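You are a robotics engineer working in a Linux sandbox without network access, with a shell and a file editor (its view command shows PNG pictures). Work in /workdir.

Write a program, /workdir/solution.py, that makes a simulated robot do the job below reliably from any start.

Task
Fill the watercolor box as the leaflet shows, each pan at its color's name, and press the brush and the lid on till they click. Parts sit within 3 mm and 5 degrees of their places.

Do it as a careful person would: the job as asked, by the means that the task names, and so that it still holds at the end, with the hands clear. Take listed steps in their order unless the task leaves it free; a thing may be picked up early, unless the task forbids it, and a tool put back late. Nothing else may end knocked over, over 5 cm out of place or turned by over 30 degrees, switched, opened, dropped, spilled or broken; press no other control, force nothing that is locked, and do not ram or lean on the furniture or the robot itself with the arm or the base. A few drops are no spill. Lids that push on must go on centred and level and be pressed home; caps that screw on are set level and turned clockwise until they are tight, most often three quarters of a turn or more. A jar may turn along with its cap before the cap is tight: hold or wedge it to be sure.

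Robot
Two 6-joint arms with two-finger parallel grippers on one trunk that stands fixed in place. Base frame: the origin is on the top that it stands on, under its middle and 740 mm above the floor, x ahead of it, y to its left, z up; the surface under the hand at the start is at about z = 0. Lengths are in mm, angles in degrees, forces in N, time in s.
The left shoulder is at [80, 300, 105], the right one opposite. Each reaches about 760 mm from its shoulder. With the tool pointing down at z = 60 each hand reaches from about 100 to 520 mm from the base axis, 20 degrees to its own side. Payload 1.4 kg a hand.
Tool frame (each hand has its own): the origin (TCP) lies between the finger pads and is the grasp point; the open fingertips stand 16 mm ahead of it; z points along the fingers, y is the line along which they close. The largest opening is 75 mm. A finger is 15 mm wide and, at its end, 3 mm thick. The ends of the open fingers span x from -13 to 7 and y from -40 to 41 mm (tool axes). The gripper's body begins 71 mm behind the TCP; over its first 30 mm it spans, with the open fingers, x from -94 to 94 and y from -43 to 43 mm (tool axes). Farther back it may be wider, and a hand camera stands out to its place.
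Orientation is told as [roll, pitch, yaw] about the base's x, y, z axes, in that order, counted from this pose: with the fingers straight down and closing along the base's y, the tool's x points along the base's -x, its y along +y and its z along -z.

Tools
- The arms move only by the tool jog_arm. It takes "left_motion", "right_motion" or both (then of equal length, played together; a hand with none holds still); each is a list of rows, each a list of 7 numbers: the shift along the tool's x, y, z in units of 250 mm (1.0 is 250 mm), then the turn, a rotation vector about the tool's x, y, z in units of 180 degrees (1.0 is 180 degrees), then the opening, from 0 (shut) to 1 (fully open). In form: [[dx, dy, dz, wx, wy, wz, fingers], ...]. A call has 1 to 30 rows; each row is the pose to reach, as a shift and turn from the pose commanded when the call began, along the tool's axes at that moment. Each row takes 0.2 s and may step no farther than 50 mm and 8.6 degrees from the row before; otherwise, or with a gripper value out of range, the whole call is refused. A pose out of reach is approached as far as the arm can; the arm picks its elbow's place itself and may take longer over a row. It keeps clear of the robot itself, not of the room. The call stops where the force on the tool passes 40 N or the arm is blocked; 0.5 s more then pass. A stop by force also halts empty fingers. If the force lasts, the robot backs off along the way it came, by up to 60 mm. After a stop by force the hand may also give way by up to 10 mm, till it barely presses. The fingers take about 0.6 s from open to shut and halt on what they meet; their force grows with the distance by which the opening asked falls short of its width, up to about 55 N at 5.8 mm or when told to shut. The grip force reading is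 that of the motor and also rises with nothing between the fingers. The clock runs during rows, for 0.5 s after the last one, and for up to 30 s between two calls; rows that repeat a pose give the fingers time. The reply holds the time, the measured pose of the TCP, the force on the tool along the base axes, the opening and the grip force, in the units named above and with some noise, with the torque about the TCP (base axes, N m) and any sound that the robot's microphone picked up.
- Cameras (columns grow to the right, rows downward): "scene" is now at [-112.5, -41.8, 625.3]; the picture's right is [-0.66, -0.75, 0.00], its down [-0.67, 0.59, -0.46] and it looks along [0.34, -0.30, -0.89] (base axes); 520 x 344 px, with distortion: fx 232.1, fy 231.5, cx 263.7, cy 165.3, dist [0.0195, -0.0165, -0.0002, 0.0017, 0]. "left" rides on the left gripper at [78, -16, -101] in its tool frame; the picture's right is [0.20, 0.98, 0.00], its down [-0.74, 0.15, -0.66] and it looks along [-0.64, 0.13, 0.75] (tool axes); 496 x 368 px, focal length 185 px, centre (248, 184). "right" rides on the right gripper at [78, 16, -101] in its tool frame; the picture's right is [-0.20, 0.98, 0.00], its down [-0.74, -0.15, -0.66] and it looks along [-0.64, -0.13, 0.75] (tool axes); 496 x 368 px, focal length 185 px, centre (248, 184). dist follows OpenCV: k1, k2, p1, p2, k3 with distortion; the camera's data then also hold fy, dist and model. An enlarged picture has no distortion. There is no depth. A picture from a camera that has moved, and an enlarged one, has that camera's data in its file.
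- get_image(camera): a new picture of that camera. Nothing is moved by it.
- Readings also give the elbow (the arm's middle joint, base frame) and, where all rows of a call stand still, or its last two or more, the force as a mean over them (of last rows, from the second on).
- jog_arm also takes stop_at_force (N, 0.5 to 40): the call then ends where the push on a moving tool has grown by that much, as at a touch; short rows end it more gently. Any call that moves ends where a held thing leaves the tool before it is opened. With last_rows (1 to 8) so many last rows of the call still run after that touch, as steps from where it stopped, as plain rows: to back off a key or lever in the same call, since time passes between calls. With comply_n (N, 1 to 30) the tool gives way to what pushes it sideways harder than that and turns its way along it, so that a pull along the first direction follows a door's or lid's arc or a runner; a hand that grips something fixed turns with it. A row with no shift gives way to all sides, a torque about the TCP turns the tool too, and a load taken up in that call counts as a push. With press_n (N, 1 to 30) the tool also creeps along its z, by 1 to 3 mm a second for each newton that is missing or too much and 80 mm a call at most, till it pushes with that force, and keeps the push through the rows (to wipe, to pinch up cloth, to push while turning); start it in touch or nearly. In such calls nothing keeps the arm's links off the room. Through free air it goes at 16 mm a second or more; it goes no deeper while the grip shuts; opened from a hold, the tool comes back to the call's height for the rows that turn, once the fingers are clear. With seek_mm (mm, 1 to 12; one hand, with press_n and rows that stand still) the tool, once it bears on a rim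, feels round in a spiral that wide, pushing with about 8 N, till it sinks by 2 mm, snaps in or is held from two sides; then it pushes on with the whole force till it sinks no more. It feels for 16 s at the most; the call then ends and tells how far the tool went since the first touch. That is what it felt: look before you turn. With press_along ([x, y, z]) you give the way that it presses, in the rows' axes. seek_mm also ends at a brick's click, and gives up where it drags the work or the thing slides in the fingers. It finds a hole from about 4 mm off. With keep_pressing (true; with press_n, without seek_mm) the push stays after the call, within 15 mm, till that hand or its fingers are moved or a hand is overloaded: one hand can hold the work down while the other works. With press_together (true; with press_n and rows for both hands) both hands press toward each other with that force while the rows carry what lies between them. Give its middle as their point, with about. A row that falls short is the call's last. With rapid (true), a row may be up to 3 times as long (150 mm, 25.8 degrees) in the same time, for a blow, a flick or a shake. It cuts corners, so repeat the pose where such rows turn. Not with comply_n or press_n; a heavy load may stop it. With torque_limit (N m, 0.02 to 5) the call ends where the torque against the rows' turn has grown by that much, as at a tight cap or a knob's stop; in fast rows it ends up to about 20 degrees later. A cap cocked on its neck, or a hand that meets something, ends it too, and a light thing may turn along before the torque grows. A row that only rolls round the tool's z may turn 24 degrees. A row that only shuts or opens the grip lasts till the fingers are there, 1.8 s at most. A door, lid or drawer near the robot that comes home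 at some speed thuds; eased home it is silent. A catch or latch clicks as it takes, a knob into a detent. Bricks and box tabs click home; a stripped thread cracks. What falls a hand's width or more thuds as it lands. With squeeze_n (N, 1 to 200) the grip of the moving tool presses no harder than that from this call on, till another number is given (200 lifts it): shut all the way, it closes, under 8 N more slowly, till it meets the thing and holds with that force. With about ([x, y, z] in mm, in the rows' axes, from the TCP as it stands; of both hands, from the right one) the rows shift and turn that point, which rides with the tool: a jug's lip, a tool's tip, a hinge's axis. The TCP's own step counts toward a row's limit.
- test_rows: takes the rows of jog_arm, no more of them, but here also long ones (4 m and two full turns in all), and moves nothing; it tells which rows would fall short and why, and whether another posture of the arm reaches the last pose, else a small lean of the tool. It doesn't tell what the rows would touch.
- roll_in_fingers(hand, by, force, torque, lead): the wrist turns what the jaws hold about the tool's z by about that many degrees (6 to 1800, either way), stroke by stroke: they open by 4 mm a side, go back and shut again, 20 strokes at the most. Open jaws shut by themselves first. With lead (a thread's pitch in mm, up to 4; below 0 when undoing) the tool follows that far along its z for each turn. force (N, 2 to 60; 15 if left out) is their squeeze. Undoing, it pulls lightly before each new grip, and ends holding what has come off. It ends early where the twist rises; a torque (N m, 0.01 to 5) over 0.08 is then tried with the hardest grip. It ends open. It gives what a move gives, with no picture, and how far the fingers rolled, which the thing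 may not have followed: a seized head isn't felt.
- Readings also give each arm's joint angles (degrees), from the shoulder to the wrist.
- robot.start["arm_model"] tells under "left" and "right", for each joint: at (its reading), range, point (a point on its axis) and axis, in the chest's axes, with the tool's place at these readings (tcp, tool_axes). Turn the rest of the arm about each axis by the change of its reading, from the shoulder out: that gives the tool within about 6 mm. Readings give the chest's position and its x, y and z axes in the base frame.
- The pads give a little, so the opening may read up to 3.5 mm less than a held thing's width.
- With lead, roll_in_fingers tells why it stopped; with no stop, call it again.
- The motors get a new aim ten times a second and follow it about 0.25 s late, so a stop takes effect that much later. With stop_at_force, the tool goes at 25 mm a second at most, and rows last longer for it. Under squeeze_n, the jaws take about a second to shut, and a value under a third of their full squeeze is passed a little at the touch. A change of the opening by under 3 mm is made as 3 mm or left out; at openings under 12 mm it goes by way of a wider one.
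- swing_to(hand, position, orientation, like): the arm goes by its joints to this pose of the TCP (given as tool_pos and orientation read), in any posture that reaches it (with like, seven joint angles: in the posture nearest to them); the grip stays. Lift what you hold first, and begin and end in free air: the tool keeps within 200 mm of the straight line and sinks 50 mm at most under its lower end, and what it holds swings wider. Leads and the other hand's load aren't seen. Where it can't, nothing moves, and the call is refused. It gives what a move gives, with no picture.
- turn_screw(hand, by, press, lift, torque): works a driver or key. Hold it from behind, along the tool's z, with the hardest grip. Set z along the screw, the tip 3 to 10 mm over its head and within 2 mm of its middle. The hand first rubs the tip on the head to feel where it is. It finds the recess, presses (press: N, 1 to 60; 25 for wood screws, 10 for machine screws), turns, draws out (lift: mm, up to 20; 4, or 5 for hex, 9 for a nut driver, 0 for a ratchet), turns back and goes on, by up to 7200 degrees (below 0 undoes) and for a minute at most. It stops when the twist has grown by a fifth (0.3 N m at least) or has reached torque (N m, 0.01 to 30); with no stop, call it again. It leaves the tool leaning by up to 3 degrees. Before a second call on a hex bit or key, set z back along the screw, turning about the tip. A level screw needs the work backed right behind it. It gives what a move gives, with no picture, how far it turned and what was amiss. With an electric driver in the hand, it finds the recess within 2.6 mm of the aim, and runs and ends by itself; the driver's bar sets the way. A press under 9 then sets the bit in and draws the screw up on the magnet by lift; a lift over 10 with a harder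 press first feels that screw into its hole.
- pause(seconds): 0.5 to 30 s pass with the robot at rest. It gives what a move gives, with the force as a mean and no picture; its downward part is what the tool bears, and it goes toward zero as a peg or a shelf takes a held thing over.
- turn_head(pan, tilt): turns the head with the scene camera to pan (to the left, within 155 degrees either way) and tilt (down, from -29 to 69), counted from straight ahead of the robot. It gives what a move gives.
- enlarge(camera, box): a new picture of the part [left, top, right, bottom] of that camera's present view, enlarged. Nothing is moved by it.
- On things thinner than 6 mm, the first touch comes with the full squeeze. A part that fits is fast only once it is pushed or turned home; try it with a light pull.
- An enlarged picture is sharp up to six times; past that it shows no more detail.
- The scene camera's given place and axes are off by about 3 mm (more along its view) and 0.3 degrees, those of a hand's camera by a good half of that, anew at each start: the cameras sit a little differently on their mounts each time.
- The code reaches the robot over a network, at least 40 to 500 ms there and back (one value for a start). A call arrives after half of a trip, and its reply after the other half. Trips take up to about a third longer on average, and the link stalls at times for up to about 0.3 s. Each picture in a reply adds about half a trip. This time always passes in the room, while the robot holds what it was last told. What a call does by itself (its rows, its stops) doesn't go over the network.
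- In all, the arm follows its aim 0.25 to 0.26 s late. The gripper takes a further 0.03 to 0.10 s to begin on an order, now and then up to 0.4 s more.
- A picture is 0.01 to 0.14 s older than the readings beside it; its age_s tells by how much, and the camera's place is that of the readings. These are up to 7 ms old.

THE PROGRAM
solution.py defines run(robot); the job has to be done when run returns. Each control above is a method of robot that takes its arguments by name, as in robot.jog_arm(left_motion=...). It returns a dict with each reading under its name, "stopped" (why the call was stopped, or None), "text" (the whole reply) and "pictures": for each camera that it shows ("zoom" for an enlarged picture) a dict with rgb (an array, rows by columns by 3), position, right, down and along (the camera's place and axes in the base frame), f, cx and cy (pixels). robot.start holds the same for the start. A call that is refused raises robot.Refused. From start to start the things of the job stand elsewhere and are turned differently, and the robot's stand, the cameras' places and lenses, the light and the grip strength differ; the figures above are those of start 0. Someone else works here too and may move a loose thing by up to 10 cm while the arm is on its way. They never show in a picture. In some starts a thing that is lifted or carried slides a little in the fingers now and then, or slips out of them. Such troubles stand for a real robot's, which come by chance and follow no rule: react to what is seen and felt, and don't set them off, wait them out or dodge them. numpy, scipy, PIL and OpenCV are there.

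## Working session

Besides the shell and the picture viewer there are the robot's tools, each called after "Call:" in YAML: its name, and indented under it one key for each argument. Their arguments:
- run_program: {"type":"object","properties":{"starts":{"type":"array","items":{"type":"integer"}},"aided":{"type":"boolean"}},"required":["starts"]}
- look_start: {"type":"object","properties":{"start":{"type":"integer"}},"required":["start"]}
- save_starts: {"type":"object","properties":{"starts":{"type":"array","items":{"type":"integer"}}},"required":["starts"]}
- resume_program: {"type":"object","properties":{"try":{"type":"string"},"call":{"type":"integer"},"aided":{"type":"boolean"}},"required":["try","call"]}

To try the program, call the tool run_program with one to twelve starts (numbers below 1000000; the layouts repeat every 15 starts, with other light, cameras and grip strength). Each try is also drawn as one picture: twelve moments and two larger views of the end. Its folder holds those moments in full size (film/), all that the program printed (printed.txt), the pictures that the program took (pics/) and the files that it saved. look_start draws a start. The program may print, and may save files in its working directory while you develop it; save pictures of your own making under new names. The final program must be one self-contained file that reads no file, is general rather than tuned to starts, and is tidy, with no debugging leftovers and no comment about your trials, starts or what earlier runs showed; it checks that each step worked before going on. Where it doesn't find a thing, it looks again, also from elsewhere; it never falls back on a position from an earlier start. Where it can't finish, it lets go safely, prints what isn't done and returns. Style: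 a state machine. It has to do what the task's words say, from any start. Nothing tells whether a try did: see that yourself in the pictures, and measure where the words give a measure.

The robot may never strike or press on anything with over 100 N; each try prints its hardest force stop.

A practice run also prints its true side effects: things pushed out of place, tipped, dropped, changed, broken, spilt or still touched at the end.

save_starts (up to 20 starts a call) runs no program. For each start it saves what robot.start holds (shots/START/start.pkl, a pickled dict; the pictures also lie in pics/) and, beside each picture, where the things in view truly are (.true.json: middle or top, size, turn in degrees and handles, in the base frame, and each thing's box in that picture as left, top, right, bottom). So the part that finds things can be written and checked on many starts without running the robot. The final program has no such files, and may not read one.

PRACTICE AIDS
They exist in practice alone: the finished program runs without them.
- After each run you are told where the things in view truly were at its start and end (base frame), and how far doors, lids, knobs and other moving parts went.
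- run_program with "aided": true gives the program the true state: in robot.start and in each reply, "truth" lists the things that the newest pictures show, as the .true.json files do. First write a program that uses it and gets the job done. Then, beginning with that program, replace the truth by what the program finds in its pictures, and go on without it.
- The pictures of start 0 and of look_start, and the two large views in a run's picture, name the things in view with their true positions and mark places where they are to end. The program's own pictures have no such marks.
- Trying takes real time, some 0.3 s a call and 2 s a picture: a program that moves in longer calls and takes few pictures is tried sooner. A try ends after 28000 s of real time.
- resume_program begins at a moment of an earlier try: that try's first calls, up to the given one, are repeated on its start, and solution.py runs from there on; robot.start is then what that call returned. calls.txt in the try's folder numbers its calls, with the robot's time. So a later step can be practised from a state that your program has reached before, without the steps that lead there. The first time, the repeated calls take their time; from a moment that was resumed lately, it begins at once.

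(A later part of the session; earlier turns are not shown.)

```bash
cd /workdir; wc -l src/*.py; cat src/p1_geometry.py src/p2_pictures.py src/p3_things.py
```

```text
  196 src/p1_geometry.py
  114 src/p2_pictures.py
  142 src/p3_things.py
  253 src/p4_outlines.py
  173 src/p4b_finding.py
  205 src/p5_arm.py
  178 src/p6_planner.py
  267 src/p7_bench.py
  326 src/p8_job.py
 1854 total
"""Fill the watercolor box as its leaflet shows, and close it.

The head camera finds the things. The hand cameras then measure each part and the tray from
close by; these looks also calibrate the arms, whose readings are some degrees off. A state
machine takes one part after the other through find, plan, pick, place and check.

Lengths are in mm and angles in degrees. A pose is a 4 x 4 matrix. The frame of a thing has its
origin under its middle, on the surface that it stands on, and z upward.
"""
import functools
import itertools
from dataclasses import dataclass, field

import cv2
import numpy as np
from scipy.optimize import least_squares
from scipy.sparse.csgraph import dijkstra
from scipy.spatial import ConvexHull
from scipy.spatial.distance import cdist
from scipy.spatial.transform import Rotation

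# ---------------------------------------------------------------------------------------------
# Poses
# ---------------------------------------------------------------------------------------------

X, Y, Z = 0, 1, 2
DOWN = np.diag([-1.0, 1.0, -1.0, 1.0])  # the tool with its fingers straight down


def shift(x=0.0, y=0.0, z=0.0):
    pose = np.eye(4)
    pose[:3, 3] = x, y, z
    return pose


def turn(axis, degrees):
    """The turn about a coordinate axis; an array of angles gives an array of poses."""
    angle = np.radians(degrees)
    pose = np.zeros(np.shape(angle) + (4, 4))
    i, j = (axis + 1) % 3, (axis + 2) % 3
    pose[..., axis, axis] = pose[..., 3, 3] = 1
    pose[..., i, i] = pose[..., j, j] = np.cos(angle)
    pose[..., j, i] = np.sin(angle)
    pose[..., i, j] = -np.sin(angle)
    return pose


def flat(x, y, yaw, z=0.0):
    """The pose of a thing that stands level; arrays give an array of poses."""
    x, y, yaw, z = np.broadcast_arrays(x, y, yaw, z)
    pose = turn(Z, yaw)
    pose[..., :3, 3] = np.stack([x, y, z], -1)
    return pose


def nudge(motion):
    """The pose for a shift and a rotation vector."""
    pose = shift(*motion[:3])
    pose[:3, :3] = Rotation.from_rotvec(motion[3:], degrees=True).as_matrix()
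    return pose


def motion_of(pose):
    return np.r_[pose[:3, 3], Rotation.from_matrix(pose[:3, :3]).as_rotvec(degrees=True)]


def inverse(pose):
    return np.linalg.inv(pose)


def carry(pose, points):
    """The points, given in the frame of the pose, in the frame around it."""
    return np.asarray(points, float) @ np.swapaxes(pose[..., :3, :3], -1, -2) + (
        pose[..., None, :3, 3] if pose.ndim > 2 else pose[:3, 3])


def yaw_of(pose):
    return float(np.degrees(np.arctan2(pose[1, 0], pose[0, 0])))


def tilt_of(pose):
    return float(np.degrees(np.arccos(np.clip(pose[2, 2], -1, 1))))


def levelled(pose, z=0.0):
    return flat(pose[0, 3], pose[1, 3], yaw_of(pose), z)


def wrap(degrees, period=360.0):
    return (degrees + period / 2) % period - period / 2


def apart(a, b):
    """The level distance between two poses."""
    return float(np.hypot(*(a[:2, 3] - b[:2, 3])))


def grid(*axes):
    return np.array(list(itertools.product(*axes)), float)


# ---------------------------------------------------------------------------------------------
# The robot's build
# ---------------------------------------------------------------------------------------------

SIDE = {"left": 1, "right": -1}
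JOINT_AXES = (Z, Y, Y, Y, X, Z)
LINKS = ((20, 0, 0), (0, 0, 264), (-60, 0, 245), (0, 0, 74), (0, 0, 0), (44, 0, 166.5))
JOINT_LOW = np.array([-148.0, -88.0, 22.0, -88.0, -88.0, -118.0])
JOINT_HIGH = np.array([148.0, 118.0, 175.0, 88.0, 88.0, 118.0])
OPENING = 75.0
FINGER_REACH = 16.0  # how far the fingertips stand ahead of the TCP

# Balls (x, y, z, radius) that cover each link, in the frame of the joint before it.
LINK_BALLS = (
    [(0, 0, -60, 50), (20, 0, 0, 52)],
    [(0, 0, z, 40) for z in (50, 95, 140, 185, 225)] + [(0, 0, 264, 50)],
    [(-45, 0, 8, 48)] + [(-60, 0, z, 38) for z in (60, 100, 140, 180, 215)],
    [(0, 0, 0, 44), (0, 0, 38, 42), (-48, 0, 74, 42), (18, 0, 74, 34)],
    [(0, 0, 25, 33), (0, 0, 58, 33)],
)
POLE_BALLS = np.array([(0, 0, 10, 52)] + [(-0.3 * z, 0, z, 30) for z in range(50, 500, 30)])


def arm_base(hand):
    return shift(60, 300 * SIDE[hand], 105)


def joint_frames(hand, joints):
    """The frames of the six joints and of the tool; also for an array of postures."""
    joints = np.asarray(joints, float)
    frames, pose = [], arm_base(hand)
    for i, (axis, link) in enumerate(zip(JOINT_AXES, LINKS)):
        frames.append(pose @ turn(axis, joints[..., i]))
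        pose = frames[-1] @ shift(*link)
    return frames + [pose]


def tool_pose(hand, joints):
    return joint_frames(hand, joints)[-1]


def joints_for(hand, pose):
    """The elbow-up posture for a tool pose (or an array of them); NaN where it is too far."""
    wrist = pose[..., :3, 3] - 44 * pose[..., :3, 0] - 166.5 * pose[..., :3, 2]
    wrist = wrist - arm_base(hand)[:3, 3]
    swing = np.arctan2(wrist[..., 1], wrist[..., 0])
    axes = turn(Z, -np.degrees(swing)) @ pose
    pitch = np.arctan2(axes[..., 0, 2], axes[..., 2, 2]) % (2 * np.pi)
    out = np.hypot(wrist[..., 0], wrist[..., 1]) - 20 - 74 * np.sin(pitch)
    up = wrist[..., 2] - 74 * np.cos(pitch)
    upper, fore = 264.0, np.hypot(60, 245)
    cosine = (out ** 2 + up ** 2 - upper ** 2 - fore ** 2) / (2 * upper * fore)
    bend = np.arccos(np.where(abs(cosine) <= 1, cosine, np.nan))
    shoulder = np.arctan2(out, up) - np.arctan2(fore * np.sin(bend), upper + fore * cosine)
    elbow = bend + np.arctan2(60, 245)
    return np.degrees(np.stack([
        swing, shoulder, elbow, pitch - shoulder - elbow,
        -np.arcsin(np.clip(axes[..., 1, 2], -1, 1)),
        np.arctan2(axes[..., 1, 0], axes[..., 1, 1])], -1))


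def joint_room(joints):
    """How far the posture keeps from the nearest joint limit; below zero if out of reach."""
    room = np.minimum(joints - JOINT_LOW, JOINT_HIGH - joints).min(-1)
    return np.nan_to_num(room, nan=-100.0)


@functools.lru_cache(maxsize=64)
def hand_balls(hand, width):
    """Balls that cover the gripper, its fingers and its camera, in the tool's frame."""
    balls = [(x, y, -74, 19) for x in (-76, -43, -10) for y in (-26, 0, 26)]
    balls += [(92, -17 * SIDE[hand], -110, 20), (60, -14 * SIDE[hand], -112, 10),
              (25, -8 * SIDE[hand], -115, 10)]
    # At each height over the fingertip: its thickness, and how far back it spans.
    for height, thick, back in ((0, 3, -5.5), (3, 3.5, -8), (6, 4, -10), (10, 4.6, -13),
                                (14, 5.2, -16), (19, 6, -20), (25, 7, -25), (33, 9.5, -32),
                                (43, 13, -41), (55, 17, -56), (70, 24, -92)):
        radius = thick / 2
        count = 1 + int(np.ceil((12 - back - thick) / (thick + 2)))
        front = 5.5 + min(height, 6) * 0.2 + height * 0.04
        for x in np.linspace(back + radius, front - radius, count):
            for side in (1, -1):
                balls.append((x, side * (width / 2 + radius),
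                              FINGER_REACH - max(height, radius), radius))
    return np.array(balls, float)


def body_balls(frames, tool_balls):
    """The middles and radii of all balls of an arm, from the frames of its joints and tool."""
    groups = [np.array(balls, float) for balls in LINK_BALLS] + [tool_balls]
    middles = [carry(frame, balls[:, :3])
               for frame, balls in zip(frames[:5] + frames[6:], groups)]
    return np.concatenate(middles, -2), np.concatenate([balls[:, 3] for balls in groups])


# ---------------------------------------------------------------------------------------------
# Pictures
# ---------------------------------------------------------------------------------------------

class View:
    """A picture without distortion, with its lens and the pose that was read for its camera."""

    def __init__(self, rgb, lens, camera):
        self.rgb = rgb
        self.focal, self.middle = lens[0], np.array(lens[1:], float)
        self.camera = camera
        self.size = np.array(rgb.shape[1::-1])
        self.layers = {}

    @classmethod
    def of(cls, picture):
        axes = np.array([picture["right"], picture["down"], picture["along"]], float).T
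        camera = shift(*picture["position"])
        camera[:3, :3] = Rotation.from_matrix(axes).as_matrix()
        rgb, lens = np.ascontiguousarray(picture["rgb"]), [picture[k] for k in ("f", "cx", "cy")]
        if picture.get("dist") is not None:
            ideal = np.array([[lens[0], 0, lens[1] - 0.5], [0, lens[0], lens[2] - 0.5], [0, 0, 1]])
            real = ideal.copy()
            real[1, 1] = picture.get("fy", lens[0])
            rgb = cv2.undistort(rgb, real, np.array(picture["dist"], float), None, ideal)
        return cls(rgb, lens, camera)

    @classmethod
    def joined(cls, views):
        """One picture from overlapping enlargements of the same view."""
        focal = views[0].focal
        low = np.min([-v.middle * focal / v.focal for v in views], 0)
        high = np.max([(v.size - v.middle) * focal / v.focal for v in views], 0)
        size = tuple(int(n) for n in high - low)
        total, weights = np.zeros(size[::-1] + (3,), np.float32), np.zeros(size[::-1], np.float32)
        for view in views:
            scale = focal / view.focal
            offset = (0.5 - view.middle) * scale - low - 0.5
            warp = np.array([[scale, 0, offset[0]], [0, scale, offset[1]]])
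            ramps = [np.minimum(np.arange(n), np.arange(n)[::-1]) + 0.01 for n in view.size]
            weight = cv2.warpAffine(np.outer(ramps[1], ramps[0]).astype(np.float32), warp, size)
            total += weight[..., None] * cv2.warpAffine(
                view.rgb, warp, size, flags=cv2.INTER_CUBIC, borderMode=cv2.BORDER_REPLICATE)
            weights += weight
        rgb = total / np.maximum(weights, 1e-9)[..., None]
        return cls(np.clip(rgb + 0.5, 0, 255).astype(np.uint8), (focal, *-low), views[0].camera)

    def pixels(self, points):
        """Where points, given in the camera's frame, show."""
        return self.middle + self.focal * points[..., :2] / np.maximum(points[..., 2:], 1.0)

    def show(self, points):
        """Where points, given in the base frame, show."""
        return self.pixels(carry(inverse(self.camera), points))

    def holds(self, pixels, border=0.0):
        return ((pixels >= border) & (pixels <= self.size - border)).all(-1)

    def on_level(self, pixels, z):
        """The points at height z that show at these pixels."""
        rays = (np.asarray(pixels, float) - self.middle) / self.focal
        rays = np.concatenate([rays, np.ones(rays.shape[:-1] + (1,))], -1) @ self.camera[:3, :3].T
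        eye = self.camera[:3, 3]
        return eye + rays * (z - eye[2]) / np.minimum(rays[..., 2:], -1e-3)

    def layer(self, kind, blur=0.8):
        """The picture with even noise: all of its "colour", or one channel for "white" or "red"."""
        if (kind, blur) not in self.layers:
            roots = np.sqrt(self.rgb.astype(np.float32) + 5)
            red, green, blue = cv2.split(roots)
            image = {"colour": roots, "red": red - green,
                     "white": np.minimum(np.minimum(red, green), blue)}[kind]
            self.layers[kind, blur] = cv2.GaussianBlur(image, (0, 0), blur)
        return self.layers[kind, blur]


def rise(layer, difference):
    """How much an edge stands out; in colour it may rise or fall."""
    return np.sqrt((difference ** 2).mean(-1)) if layer == "colour" else difference


def sample(image, pixels):
    """The image's values at an array of pixels of any shape."""
    where = (np.clip(pixels, -1e4, 1e4).reshape(-1, 2) - 0.5).astype(np.float32)
    count = len(where)
    where = np.pad(where, ((0, -count % 512 or 512), (0, 0))).reshape(-1, 512, 2)
    values = cv2.remap(image, where, None, cv2.INTER_LINEAR, borderMode=cv2.BORDER_REPLICATE)
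    return values.reshape((-1,) + image.shape[2:])[:count].reshape(
        pixels.shape[:-1] + image.shape[2:])


def past_robot(view, arms, margin=12.0):
    """A mask of where the robot itself does not show in a picture."""
    mask = np.ones(view.rgb.shape[:2], np.uint8)
    groups = [arm.balls() for arm in arms] + [(POLE_BALLS[:, :3], POLE_BALLS[:, 3])]
    rays = np.random.default_rng(0).normal(size=(60, 3))
    rays /= np.linalg.norm(rays, axis=1, keepdims=True)
    for middles, radii in groups:
        for middle, radius in zip(carry(inverse(view.camera), middles), radii):
            skin = middle + rays * (radius + margin)
            skin = skin[skin[:, 2] > 30]
            if len(skin) > 2:
                cv2.fillConvexPoly(mask, cv2.convexHull(view.pixels(skin).astype(np.int32)), 0)
    return mask


def ground_colour(view, middle, radius, free=None):
    """The colour of the bare top around a point, though dark things may cover much of it."""
    steps = np.linspace(-radius, radius, 25)
    pixels = view.show(grid(middle[0] + steps, middle[1] + steps, (0,)))
    pixels = pixels[view.holds(pixels) & (free is None or sample(free, pixels) > 0)]
    colours = sample(view.rgb, np.vstack([pixels, view.size / 2])).astype(np.float32)
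    colours = colours[np.argsort(colours.sum(1))]
    return np.median(colours[len(colours) * 9 // 20:len(colours) * 3 // 4 + 1], 0)
# ---------------------------------------------------------------------------------------------
# The things of the job
# ---------------------------------------------------------------------------------------------

DECK, FLOOR = 13.8, 8.2  # heights of the tray's deck and of its pockets' floors
PAN_COLUMNS, PAN_ROW = np.arange(-102.0, 15.0, 29.0), 31.0
BAR_ROWS = {1: 54.5, -1: -61.85}  # where the labels show each colour as a bar
POCKETS = {"pan": (25.2, 37.2), "vial": 21.1, "cup": 39.1, "dish": (45.2, 45.2)}
CLIP_COLUMNS = (-66.0, -6.0)
END_STOPS = (-114.5, 42.5)
BRUSH_AXIS, BRUSH_RADIUS = 17.0, 5.0  # the height of the brush's axis on its rest, and its radius
LID_TOP = 38.0
LEAFLET_WIDTH, LEAFLET_HEIGHT = 421.0, 303.0
LEAFLET_SHEET = turn(X, 60)  # on its stand: x along its foot, y up the sheet, z out of its face
WARM_ROW = ("yellow", "orange", "red", "pink", "purple")
COOL_ROW = ("blue", "teal", "green", "brown", "black")
ROUND = ("vial", "cup")


def block(size, at=(0, 0, 0), rounding=0.0):
    """A box (pose, half size, radius of its upright edges) that stands on the point at."""
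    return shift(at[0], at[1], at[2] + size[2] / 2), np.array(size) / 2, rounding


BLOCKS = {
    "pan": [block((24, 36, 14))],
    "vial": [block((20, 20, 30), rounding=10)],
    "cup": [block((38, 38, 28), rounding=19)],
    "dish": [block((44, 44, 18))],
    "brush": [block((150, 10, 10), (0, 0, -5))],
    "rest": [block((88, 26, 4))] + [block((10, 24, 17), (x, 0, 0)) for x in (-34, 34)],
    "lid": [block((261, 141, LID_TOP)), block((70, 14, 22), (0, 0, LID_TOP))],
    "tray": [block((262, 142, DECK))] + [block((8, 16, 28), (x, 0, 0)) for x in CLIP_COLUMNS]
    + [block((4, 14, 25), (x, 0, 0)) for x in END_STOPS],
    "leaflet": [(LEAFLET_SHEET @ shift(0, LEAFLET_HEIGHT / 2, -3),
                 np.array([LEAFLET_WIDTH / 2, LEAFLET_HEIGHT / 2, 3]), 0.0),
                block((420, 190, 3), (0, 95, 0)), block((240, 130, 90), (0, 122, 0)),
                block((240, 55, 180), (0, 135, 0))],
}
# What the robot keeps its hands out of: the feet of its arms and of its head's pole.
ROBOT_FEET = [block((78, 218, 55), (57, y, 0)) for y in (300, -300)] + [
    block((74, 74, 100), (4, 0, 0), 37)]


@dataclass(eq=False)
class Thing:
    name: str
    kind: str
    pose: np.ndarray = None  # where it was last seen, if anywhere
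    seat: np.ndarray = None  # its place in the tray's frame
    lost: bool = True  # it has to be searched for
    done: bool = False
    tries: int = 0  # troubles with it so far
    moves: int = 0  # how often it was set down on the table or dragged
    missed: list = field(default_factory=list)  # where a close look did not show it
    barred: list = field(default_factory=list)  # the hands and tool poses that did not get it

    @property
    def middle(self):
        return carry(self.pose, sights(self.kind)).mean(0)


def sights(kind):
    """The points of a thing between which a close look has to be aimed."""
    if kind == "brush":
        return grid((-75, 75), (0,), (0,))
    return BLOCKS[kind][kind == "lid"][0][None, :3, 3]


def job_parts():
    """The parts in the order of the leaflet's steps."""
    parts = []
    for row, y in ((WARM_ROW, PAN_ROW), (COOL_ROW, -PAN_ROW)):
        # The pans beside the clips go in first, while the fingers have room at their long sides.
        parts += [Thing(row[i], "pan", seat=shift(PAN_COLUMNS[i], y, FLOOR))
                  for i in (1, 3, 0, 2, 4)]
    return parts + [Thing("vial", "vial", seat=shift(53, 35, FLOOR)),
                    Thing("dish", "dish", seat=shift(96, -30, FLOOR)),
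                    Thing("cup", "cup", seat=shift(99, 31, FLOOR)),
                    Thing("brush", "brush", seat=shift(-36, 0, 22)),
                    Thing("lid", "lid", seat=shift(0, 0, FLOOR))]


def twins(kind):
    """The turns after which a thing of this kind looks and serves the same."""
    if kind == "brush":
        return turn(X, np.arange(-60, 61, 15))
    step = 15 if kind in ROUND else {"dish": 90, "tray": 360}.get(kind, 180)
    return turn(Z, np.arange(0, 360, step))


@dataclass
class Grip:
    tool: np.ndarray  # the tool's pose in the thing's frame
    width: float
    cost: float
    crosswise: bool  # the fingers close along the thing's x


def grips(kind):
    """The ways to hold a thing. The tool leans about its closing line only, to reach far."""
    # The tool's turn, the width there, the fingertips' height and their shifts along the side.
    sides = {
        "pan": [(0, 36, 7.3, (0, 5, -5)), (90, 24, 7.3, (0, 6, -6))],
        "vial": [(0, 20, 8, (0,)), (0, 20, 12, (0,))],
        "cup": [(0, 38, 12, (0,)), (0, 38, 17, (0,))],
        "dish": [(0, 44, 8, (0, 8)), (0, 44, 10.5, (8, -8))],
        "brush": [(yaw, 10, height, (0, 10, -10)) for yaw in (0, 180) for height in (-5, -3)],
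        "lid": [(0, 14, LID_TOP + 6, (0, 12))],
        "tray": [(0, 14, 17, (-END_STOPS[1],)), (180, 14, 17, (END_STOPS[1],))],
    }[kind]
    found = []
    for yaw, width, height, offsets in sides:
        for offset, lean in itertools.product(offsets, (0, 10, -10, 20, -20, 25, -25, 30, -30, 35)):
            tip = shift(-offset, 0, height + 5.5 * np.sin(np.radians(abs(lean))))
            tool = turn(Z, yaw) @ tip @ turn(Y, -lean) @ DOWN @ shift(z=-FINGER_REACH)
            cost = (lean / 15) ** 2 + (abs(offset) - abs(sides[0][3][0])) / 4 + height - sides[0][2]
            found.append(Grip(tool, width, cost, yaw == 90))
    return found


def gaps(middles, radii, blocks, far=50.0):
    """The least distance from each ball to any of the blocks, counted up to far."""
    shape, middles = middles.shape[:-1], middles.reshape(-1, 3)
    radii = np.broadcast_to(radii, shape).ravel()
    least = np.full(len(middles), far)
    for pose, half, rounding in blocks:
        near = np.flatnonzero(middles[:, 2] - radii < pose[2, 3] + abs(pose[2, :3]) @ half + far)
        over = abs((middles[near] - pose[:3, 3]) @ pose[:3, :3]) - half
        beside, above = over[:, :2] + rounding, over[:, 2]
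        beside = (np.hypot(*np.maximum(beside, 0).T) - rounding
                  + np.minimum(np.maximum(*beside.T), 0))
        gap = (np.hypot(np.maximum(beside, 0), np.maximum(above, 0))
               + np.minimum(np.maximum(beside, above), 0))
        least[near] = np.minimum(least[near], gap - radii[near])
    return least.reshape(shape)


def blocks_of(kind, pose):
    return [(pose @ local, half, rounding) for local, half, rounding in BLOCKS[kind]]
```

```bash
cd /workdir; cat src/p4_outlines.py src/p4b_finding.py
```

```text
# ---------------------------------------------------------------------------------------------
# Outlines: points on the edges of a thing, and how to fit them to a picture
# ---------------------------------------------------------------------------------------------

# The columns of an outline. Seen along ALONG, the brighter side of an edge is its left one. An
# edge shows from where FACING points and BEHIND does not; either may be nil. With a RADIUS, the
# point lies on the axis of a round part whose contour runs that far to its left.
POINT, ALONG, FACING, BEHIND, RADIUS = slice(0, 3), slice(3, 6), slice(6, 9), slice(9, 12), 12


def line(start, end, step, facing=(0, 0, 0), behind=(0, 0, 0), radius=(0, 0)):
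    start, end = np.array(start, float), np.array(end, float)
    length = np.linalg.norm(end - start)
    count = max(1, round(length / step))
    shares = (np.arange(count)[:, None] + 0.5) / count
    return np.hstack([start + (end - start) * shares,
                      np.tile(np.r_[(end - start) / length, facing, behind], (count, 1)),
                      radius[0] + (radius[1] - radius[0]) * shares])


def loop(size, at, step, bright="inside", shows="all"):
    """A level rectangle, or a circle if size is a number; shows: "all", "near" or "far"."""
    if np.ndim(size):
        corners = np.array([(1, 1), (-1, 1), (-1, -1), (1, -1)]) * size / 2
    else:
        angles = np.linspace(0, 2 * np.pi, round(np.pi * size / step), endpoint=False)
        corners = np.c_[np.cos(angles), np.sin(angles)] * size / 2 / np.cos(angles[1] / 2)
    corners = np.c_[corners, np.zeros(len(corners))] + at
    sides = []
    for start, end in zip(corners, np.roll(corners, -1, 0)):
        outward = np.cross(end - start, (0, 0, 1)) / np.linalg.norm(end - start)
        ends = (start, end) if bright == "inside" else (end, start)
        sides.append(line(*ends, step, outward * {"all": 0, "near": 1, "far": -1}[shows]))
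    return np.vstack(sides)


def contour(start, end, radius, step, bright="inside"):
    """The two sides of a round part, with its radii at both ends."""
    radius = np.array(radius) * (-1 if bright == "inside" else 1)
    return np.vstack([line(start, end, step, radius=radius),
                      line(end, start, step, radius=radius[::-1])])


def silhouette(corners, step):
    """The edges that part a dark convex body from what is behind it."""
    hull, edges = ConvexHull(corners), []
    for face, plane, neighbours in zip(hull.simplices, hull.equations, hull.neighbors):
        for i, neighbour in enumerate(neighbours):
            inside, start, end = hull.points[np.roll(face, -i)]
            normal, beyond = plane[:3], hull.equations[neighbour, :3]
            if np.cross(end - start, inside - start) @ normal > 0:
                start, end = end, start
            if normal @ beyond < 0.99:
                edges.append(line(start, end, step, normal, beyond))
    return np.vstack(edges)


def moved(outline, pose):
    outline = outline.copy()
    outline[:, :RADIUS] = (outline[:, :RADIUS].reshape(-1, 4, 3) @ pose[:3, :3].T).reshape(-1, 12)
    outline[:, POINT] += pose[:3, 3]
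    return outline


def tray_outline(parts=()):
    """The tray with its labels and pockets, and with the pans that are in it."""
    edges = [loop((262, 142), (0, 0, 7.3), 4.5, "outside", "far"),
             loop((262, 142), (0, 0, 2.3), 4.5, "outside", "near")]
    for side in (1, -1):
        edges.append(loop((145.3, 12.35), (-44.05, side * 58.18, DECK), 3.6))
        edges += [loop((22.8, 2.53), (x, BAR_ROWS[side], DECK), 4.6, "outside") for x in PAN_COLUMNS]
    for part in parts or job_parts():
        at = part.seat[:2, 3]
        if part.kind in POCKETS and not part.done:
            edges += [loop(POCKETS[part.kind], (*at, DECK), 4.5, "outside"),
                      loop(POCKETS[part.kind], (*at, FLOOR), 6, shows="far")]
        elif part.kind == "pan":
            edges += [loop((24.3, 36.3), (*at, FLOOR + 14), 7, shows="far"),
                      loop((20.8, 32.8), (*at, FLOOR + 14), 7, "outside")]
    return np.vstack(edges)


def finger_outline(width):
    """The fingertips in the tool's frame, as the hand's camera sees them."""
    edges = []
    for side in (1, -1):
        corners = np.array([(-19.1, 0, -0.7), (-5, 0, 15.3), (5.7, 0, 15.3), (5.7, 2.6, 15.3),
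                            (6, 5.5, -1.7)])[::side]
        corners[:, 1] = side * (corners[:, 1] + width / 2)
        edges += [line(start, end, 1.3) for start, end in zip(corners, corners[1:])]
    return np.vstack(edges)


def pan_outline(step):
    return np.vstack([loop((24.15, 36.15), (0, 0, 14), step, shows="far"),
                      loop((21, 33), (0, 0, 14.2), step, "outside"),
                      loop((24.15, 36.15), (0, 0, 12.85), step, shows="near"),
                      loop((24, 36), (0, 0, 6.2), step, "outside", "near")])


def brush_outline():
    """The red handle and the brown bristles, which point along x."""
    edges = [contour((0, 0, start), (0, 0, end), radii, 3.5) for start, end, *radii in (
        (-74, -66, 3.25, 4.15), (-66, -56, 4.15, 4.6), (-56, 36, 4.6, 4.55), (58, 65, 3.8, 3.6))]
    edges += [contour((0, 0, 66), (0, 0, 73), (3.25, 1.7), 1.2),
              loop(9.4, (0, 0, 36.4), 0.6, "outside", "near"),
              loop(7.8, (0, 0, 57.1), 0.6, shows="near")]
    angles = np.radians(np.arange(0, 360, 8))
    butt = silhouette([(radius * np.cos(angle), radius * np.sin(angle), z)
                       for z, radius in ((-75, 3.2), (-66, 4.2)) for angle in angles], 9)
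    butt[:, ALONG] *= -1
    return moved(np.vstack(edges + [butt[butt[:, 2] < -74.9]]), turn(Y, 90))


def handle_outline(step):
    profile = ((35.9, LID_TOP - 0.8), (34.3, 56.5), (32.2, 60))
    return silhouette([(end * x, side * 6.8, z) for x, z in profile
                       for end in (1, -1) for side in (1, -1)], step)


OUTLINES = {
    "tray": tray_outline(),
    "pan": pan_outline(1.5),
    "vial": np.vstack([loop(17, (0, 0, 30), 1.3), loop(17, (0, 0, 22), 1.3, shows="near"),
                       loop(20, (0, 0, 1.5), 1.5, shows="near"),
                       contour((0, 0, 2), (0, 0, 19), (10, 10), 1.5),
                       contour((0, 0, 23), (0, 0, 29), (8.5, 8.5), 1.5)]),
    "cup": np.vstack([loop(38, (0, 0, 28), 2), loop(32.9, (0, 0, 28), 2),
                      loop(38, (0, 0, 1.2), 2, shows="near"),
                      contour((0, 0, 3), (0, 0, 26), (19, 19), 2)]),
    "dish": np.vstack([loop((44, 44), (0, 0, 18), 2), loop(35.9, (0, 0, 18), 2.5),
                       loop((44, 44), (0, 0, 2.1), 2, shows="near")]),
    "brush": brush_outline(),
    "lid": handle_outline(2),
    "leaflet": moved(loop((LEAFLET_WIDTH, LEAFLET_HEIGHT), (0, LEAFLET_HEIGHT / 2, 0), 6),
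                     LEAFLET_SHEET),
}
LAYERS = {"tray": "white", "pan": "white", "vial": "colour", "cup": "colour", "dish": "colour",
          "brush": "red", "lid": "white"}


def edge_points(outline, eye):
    """Where an outline's points lie as seen from the eye, and which of them face it."""
    rays = outline[:, POINT] - eye[..., None, :]
    rays = rays / np.linalg.norm(rays, axis=-1, keepdims=True)
    points = outline[:, POINT] + np.zeros_like(rays)
    if outline[:, RADIUS].any():
        left = np.cross(outline[:, ALONG], rays)
        left /= np.linalg.norm(left, axis=-1, keepdims=True) + 1e-9
        points = points + left * outline[:, RADIUS, None]
    facing, behind = (-(rays * outline[:, side]).sum(-1) for side in (FACING, BEHIND))
    shown = np.where(outline[:, BEHIND].any(1), (facing > 0) & (behind <= 0), facing > 0.12)
    return points, shown | ~outline[:, FACING].any(1)


def hidden(eye, points, balls, blocks):
    """Which points lie behind one of the balls (middles, radii) or blocks."""
    rays = points - eye
    covered = np.zeros(len(points), bool)
    if balls is not None:
        middles, radii = balls[0] - eye, balls[1]
        lengths = np.linalg.norm(rays, axis=1, keepdims=True)
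        depths = rays / lengths @ middles.T
        covered = (((middles ** 2).sum(1) - depths ** 2 < radii ** 2)
                   & (depths > 0) & (depths < lengths + radii)).any(1)
    for pose, half, _ in blocks:
        start, steps = carry(inverse(pose), eye), rays @ pose[:3, :3] + 1e-9
        walls = np.stack([(-half - 1 - start) / steps, (half + 1 - start) / steps])
        enter, leave = walls.min(0).max(1), walls.max(0).min(1)
        covered |= (enter < leave) & (enter < 1) & (leave > 0)
    return covered


def edge_offsets(view, layer, pixels, across, reach):
    """How far across (in pixels) the nearest rise of the layer lies, and how strong it is."""
    blur = max(0.7, round(reach / 3) / 2)
    spacing = max(0.5, blur / 1.5)
    steps = np.arange(-np.ceil(reach / spacing) - 2, np.ceil(reach / spacing) + 3) * spacing
    along = np.c_[-across[:, 1], across[:, 0]]
    lines = pixels[:, None] + across[:, None] * steps[:, None]
    profile = sum(sample(view.layer(layer, blur), lines + along[:, None] * aside)
                  for aside in (-1.2, 0, 1.2)) / 3
    rises = rise(layer, profile[:, 2:] - profile[:, :-2])
    before, here, after = rises[:, :-2], rises[:, 1:-1], rises[:, 2:]
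    peaks = np.where((here > before) & (here >= after) & (here > 0.1), here, 0)
    best = np.arange(len(pixels)), (peaks * np.exp(-(steps[2:-2] / reach) ** 2)).argmax(1)
    bend = np.minimum(before[best] - 2 * here[best] + after[best], -1e-6)
    offsets = steps[2:-2][best[1]] + spacing * (before[best] - after[best]) / bend / 2
    return np.where(peaks[best] > 0, offsets, 0), np.minimum(peaks[best], 1)


@dataclass
class Fit:
    pose: np.ndarray
    share: float  # of the edges in sight, how many were found in their place
    sight: float  # of the edges that face the camera, how many were in sight
    spread: np.ndarray  # the pose's standard deviations


def fit_outline(view, outline, guess, spread, reach, cover=(None, ()), layer="white"):
    """The pose near the guess at which the outline lies on the picture's edges.

    spread is the doubt in the guess, in the thing's own axes; reach is how far off, in mm, its
    edges may show; cover holds the balls and blocks that may stand in the way.
    """
    # Besides the pose, it is unknown how much thicker than it is a blurred red thing shows.
    pose, prior = guess, np.diag(np.r_[spread, 0.25 if layer == "red" else 0.01] ** -2)
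    eye = view.camera[:3, 3]
    for i, span in enumerate(np.geomspace(max(reach, 0.7), 0.7, 3 + int(reach ** 0.6))):
        points, shown = edge_points(outline, carry(inverse(pose), eye))
        if i % 3 == 0:
            free = ~hidden(eye, carry(pose, points), *cover)
        local = inverse(view.camera) @ pose
        seen = carry(local, points)
        use = shown & free & view.holds(view.pixels(seen), 3) & (seen[:, 2] > 30)
        if not use.any():
            return Fit(guess, 0.0, 0.0, np.array(spread, float))
        seen, pixels = seen[use], view.pixels(seen[use])
        along = view.pixels(seen + outline[use, ALONG] @ local[:3, :3].T * 0.1) - pixels
        across = np.c_[along[:, 1], -along[:, 0]] / np.hypot(*along.T)[:, None]
        scales = view.focal / seen[:, 2]
        window = max(span * np.median(scales), 1.5)
        offsets, strengths = edge_offsets(view, layer, pixels, across, window)
        offsets, windows = offsets / scales, window / scales
        slopes = np.c_[across, -(across * seen[:, :2]).sum(1) / seen[:, 2]] @ local[:3, :3]
        slopes = np.c_[slopes, np.radians(np.cross(points[use], slopes)), np.ones(len(slopes))]
        motion, so_far = np.zeros(7), np.r_[motion_of(inverse(guess) @ pose), 0]
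        for tightness in (1, 0.6, 0.4, 0.3, 0.3):
            misses = (offsets - slopes @ motion) / (tightness * windows)
            weights = strengths / (1 + misses ** 2) ** 2 / (0.4 * windows) ** 2
            knowledge = slopes.T @ (slopes * weights[:, None]) + prior
            motion = np.linalg.solve(knowledge, slopes.T @ (weights * offsets) - prior @ so_far)
        pose = pose @ nudge(motion[:6])
    found = (abs(offsets - slopes @ motion) < np.maximum(0.7 / scales, 0.35)) & (strengths > 0.15)
    spread = np.sqrt(np.diag(inverse(knowledge)))[:6]
    return Fit(pose, found.mean(), len(found) / shown.sum(), spread)


def outline_contrast(view, outline, poses, blur, layer="white"):
    """For each of these poses of a thing, how well its edges show in the picture."""
    contrasts, image = [], view.layer(layer, blur)
    for part in np.array_split(poses, 1 + len(poses) * len(outline) // 100000):
        local = inverse(view.camera) @ part
        eyes = -(local[:, None, :3, 3] @ local[:, :3, :3])[:, 0]
        points, shown = edge_points(outline, eyes)
        pixels = view.pixels(carry(local, points))
        along = view.pixels(carry(local, points + outline[:, ALONG])) - pixels
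        across = along[..., ::-1] * (1, -1) / (np.linalg.norm(along, axis=-1)[..., None] + 1e-9)
        rises = rise(layer, sample(image, pixels + 1.2 * blur * across)
                     - sample(image, pixels - 1.2 * blur * across))
        rises = np.tanh(rises) * shown * view.holds(pixels)
        contrasts.append(rises.sum(1) / shown.sum(1))
    return np.concatenate(contrasts)
# ---------------------------------------------------------------------------------------------
# Finding things on the table
# ---------------------------------------------------------------------------------------------

def features(view, table):
    """Maps from 0 to 1 of what a picture shows; table is the colour of the bare top."""
    white, shades = view.layer("white", 0.6), view.layer("colour", 0.6) / np.sqrt(table + 5)
    least, most = shades.min(2), shades.max(2)
    square = np.ones((5, 5), np.uint8)
    edges = cv2.morphologyEx(white, cv2.MORPH_GRADIENT, square[2:, 2:])
    maps = {
        "line": cv2.morphologyEx(white, cv2.MORPH_TOPHAT, square),
        "edge": edges / 0.8,
        "light": (least - 1.03) / 0.12,
        "dark": (0.93 - most) / 0.12,
        "red": (shades[..., 0] - shades[..., 1] - 0.04) / 0.12,
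        "vivid": (most - least - 0.15) / 0.1,
        "bare": np.min([(0.1 - most + least) / 0.04, (0.25 - abs(least - 0.97)) / 0.08,
                        (0.8 - edges) / 0.4], 0),
    }
    return {name: np.clip(image, 0, 1, out=image) for name, image in maps.items()}


def ring(size, step):
    return loop(size, (0, 0, 0), step)[:, :2]


def patch(size, at, step):
    return grid(*[np.arange(step - s, s, 2 * step) / 2 for s in size]) + at


@dataclass
class Pattern:
    """How a kind of thing looks from above."""
    step: float
    yaws: range
    count: int  # how many of the likeliest places to look into
    share: float  # of its edges, how many have to show there
    marks: list  # features, each with the height and the points at which it shows


PATTERNS = {
    "tray": Pattern(5, range(0, 360, 5), 3, 0.6, [
        ("dark", DECK, patch((250, 20), (0, 0), 5)),
        ("dark", DECK, np.vstack([patch((90, 10), (80, y), 5) for y in (58, -58)])),
        ("not dark", DECK, patch((140, 10), (-44, 58), 5)),
        ("not dark", DECK, patch((140, 10), (-44, -58), 5)), ("bare", 7, ring((295, 175), 5))]),
    "pan": Pattern(1.5, range(0, 180, 10), 16, 0.48, [
        ("line", 14, side) for side in np.split(ring((22.5, 34.5), 1.15), [20, 50, 70])] + [
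        ("not line", 14, patch((12, 24), (0, 0), 1.5))]),
    "paint": Pattern(2.5, range(0, 180, 12), 12, 0.45, [
        ("vivid", 14, patch((17.5, 30), (0, 0), 2.5)), ("not vivid", 14, ring((30, 42), 2.5))]),
    "vial": Pattern(2, range(1), 6, 0.55, [
        ("dark", 30, ring(11, 2)), ("red", 18, ring(18, 2)), ("bare", 15, ring(56, 2))]),
    "dish": Pattern(2, range(0, 90, 10), 4, 0.7, [
        ("light", 18, side) for side in np.split(ring((40, 40), 2), 4)] + [
        ("bare", 9, ring((70, 70), 3))]),
    "brush": Pattern(2.5, range(0, 180, 4), 4, 0.55, [
        ("red", BRUSH_AXIS, patch((50, 5), (x, 0), 2.5)) for x in (-27, 27)] + [
        ("not red", BRUSH_AXIS, patch((100, 5), (0, y), 2.5)) for y in (12, -12)]),
    "cup": Pattern(1.5, range(1), 14, 0.4, [
        ("edge", 28, arc) for arc in np.array_split(ring(35, 1.5), 4)] + [
        ("bare", 14, ring(76, 3))]),
    "lid": Pattern(3, range(0, 180, 6), 5, 0.65, [
        ("dark", 50, patch((30, 9), (x, 0), 3)) for x in (-17, 17)] + [
        ("bare", 50, side) for side in np.split(ring((104, 60), 4), [26, 41, 67])]),
}


def likely_poses(view, maps, free, kind, area):
    """The level poses in an area (two corners) at which the picture looks most like a kind."""
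    pattern, plans = PATTERNS[kind], []
    xs, ys = (np.arange(low, high, pattern.step) for low, high in np.transpose(area))
    for name, z, _ in pattern.marks:
        pixels = view.show(np.stack(np.meshgrid(xs, ys, z, indexing="ij"), -1)[:, :, 0])
        values, negated = sample(maps[name.split()[-1]], pixels), name.startswith("not")
        unseen = np.float32(0.6 if negated or name == "bare" else 0.1)
        plans.append(np.where(sample(free, pixels) * view.holds(pixels),
                              1 - values if negated else values, unseen))
    best, yaws = np.zeros((2, len(xs), len(ys)), np.float32)
    for yaw in pattern.yaws:
        scores = 1.0
        for plan, (_, _, points) in zip(plans, pattern.marks):
            cells = np.round(points @ turn(Z, yaw)[:2, :2].T / pattern.step).astype(int)
            half = abs(cells).max(0)
            kernel = np.zeros(2 * half + 1, np.float32)
            np.add.at(kernel, tuple((cells + half).T), 1 / len(cells))
            scores = scores * cv2.filter2D(plan, -1, kernel)
        yaws[scores > best] = yaw
        best = np.maximum(best, scores)
    poses, near = [], int(22 / pattern.step)
    while len(poses) < pattern.count and best.max() > 0.1:
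        i, j = np.unravel_index(best.argmax(), best.shape)
        poses.append(flat(xs[i], ys[j], yaws[i, j]))
        best[max(i - near, 0):i + near, max(j - near, 0):j + near] = 0
    if kind == "brush":  # only its red part was looked for, which lies off its middle
        return [pose @ flat(x, 0, yaw, BRUSH_AXIS) for pose in poses
                for x, yaw in ((19, 0), (-19, 180))]
    return poses


def settle(view, kind, pose, reach, twist, spread, cover, outline=None):
    """Fit a thing that lies within reach (mm) and twist (degrees) of the pose."""
    outline, layer = OUTLINES[kind] if outline is None else outline, LAYERS[kind]
    scale = view.focal / np.linalg.norm((view.camera - pose)[:3, 3])
    step = max(reach / 9, 1.0, 1.3 / scale)
    turns = int(np.radians(twist) * abs(outline[:, :2]).max() / step / 1.5 + 0.7)
    shifts = np.linspace(-reach, reach, 2 * int(reach / step) + 1)
    yaws = np.linspace(-twist, twist, 2 * turns + 1) * (turns > 0)
    poses = pose @ flat(*grid(shifts, shifts, yaws).T)
    contrasts = outline_contrast(view, outline[::1 + len(outline) // 120], poses,
                                 float(np.clip(round(step * scale / 1.5), 1, 4)), layer)
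    fits = []
    for _ in range(1 + int(reach / 10)):
        best = poses[contrasts.argmax()]
        contrasts[np.hypot(*(poses - best)[:, :2, 3].T) < 2.5 * step] = -1
        fits.append(fit_outline(view, outline, best, spread, 1.5 * step, cover, layer))
    fit = max(fits, key=lambda found: found.share)
    if kind == "brush":  # the wrong way round, it has no brown bristles beyond a bare ferrule
        points = carry(fit.pose, grid((47, 63), (0,), (3,)))
        ferrule, bristles = sample(view.layer("red"), view.show(points))
        fit.share *= 1.0 if bristles > ferrule + 0.5 else 0.7
    return fit


# The red, green and blue light that each paint gives back, counted in that of the bare top.
PAINTS = {
    "yellow": (3.41, 2.47, 0.09), "orange": (3.25, 0.87, 0.11), "red": (2.53, 0.07, 0.10),
    "pink": (3.15, 0.38, 1.14), "purple": (0.72, 0.20, 1.53), "blue": (0.11, 0.44, 2.13),
    "teal": (0.07, 1.52, 1.50), "green": (0.16, 1.41, 0.26), "brown": (0.73, 0.32, 0.17),
    "black": (0.11, 0.10, 0.11),
}


def paint_of(view, pose, table):
    """The name of the paint in the pan at this pose, or None if it is like none of them."""
    pixels = view.show(carry(pose, grid(np.linspace(-7, 7, 5), np.linspace(-12, 12, 7), (14,))))
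    gains, glares = grid(np.linspace(0.75, 1.27, 5), (0, 0.04, 0.1, 0.17, 0.25, 0.35)).T[..., None]
    lights = np.array(list(PAINTS.values()))[:, None] * gains + glares
    misses = np.minimum(table * lights ** (1 / 2.2), 254) - np.median(sample(view.rgb, pixels), 0)
    misses = np.linalg.norm(misses, axis=-1).min(1) / table.mean()
    return list(PAINTS)[misses.argmin()] if misses.min() < 0.25 else None


def find_leaflet(view, free, cover):
    """The fit of the leaflet's sheet: bright paper with darker things around it."""
    paper = features(view, ground_colour(view, (300, 0), 240, free))["light"]
    face, inner, outer = (carry(LEAFLET_SHEET @ shift(0, LEAFLET_HEIGHT / 2), np.pad(points, ((0, 0), (0, 1))))
                          for points in (patch((400, 280), (0, 0), 45), ring((385, 265), 30),
                                         ring((455, 335), 30)))

    def score(poses):
        total = 0
        for points, weight, level in ((face, 1, 0.5), (inner, 1.5, 0.5), (outer, -1, 0.25)):
            pixels = view.show(carry(poses, points))
            seen = sample(free, pixels) * view.holds(pixels)
            total = total + weight * (seen * (sample(paper, pixels) - level)).mean(1)
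        return total

    def fit(pose):
        return fit_outline(view, OUTLINES["leaflet"], pose, (20, 20, 3, 2, 2, 5), 22, cover)

    def merit(found):
        return found.share ** 2 * found.sight + score(found.pose[None])[0] / 3

    poses = flat(*grid(np.arange(200, 901, 25), np.arange(-700, 701, 25), np.arange(0, 360, 8)).T)
    poses = poses[(poses[:, :3, 1] * poses[:, :3, 3]).sum(1) > -60]  # those that face the robot
    scores = np.concatenate([score(part) for part in np.array_split(poses, 30)])
    best = max(map(fit, poses[np.argsort(-scores)[:30]]), key=merit)
    for motion in np.random.default_rng(0).normal(size=(60, 6)) * (15, 15, 8, 4, 3, 3):
        if best.share < 0.9:  # it may stand askew
            best = max(best, fit(best.pose @ nudge(motion)), key=merit)
    return best
```

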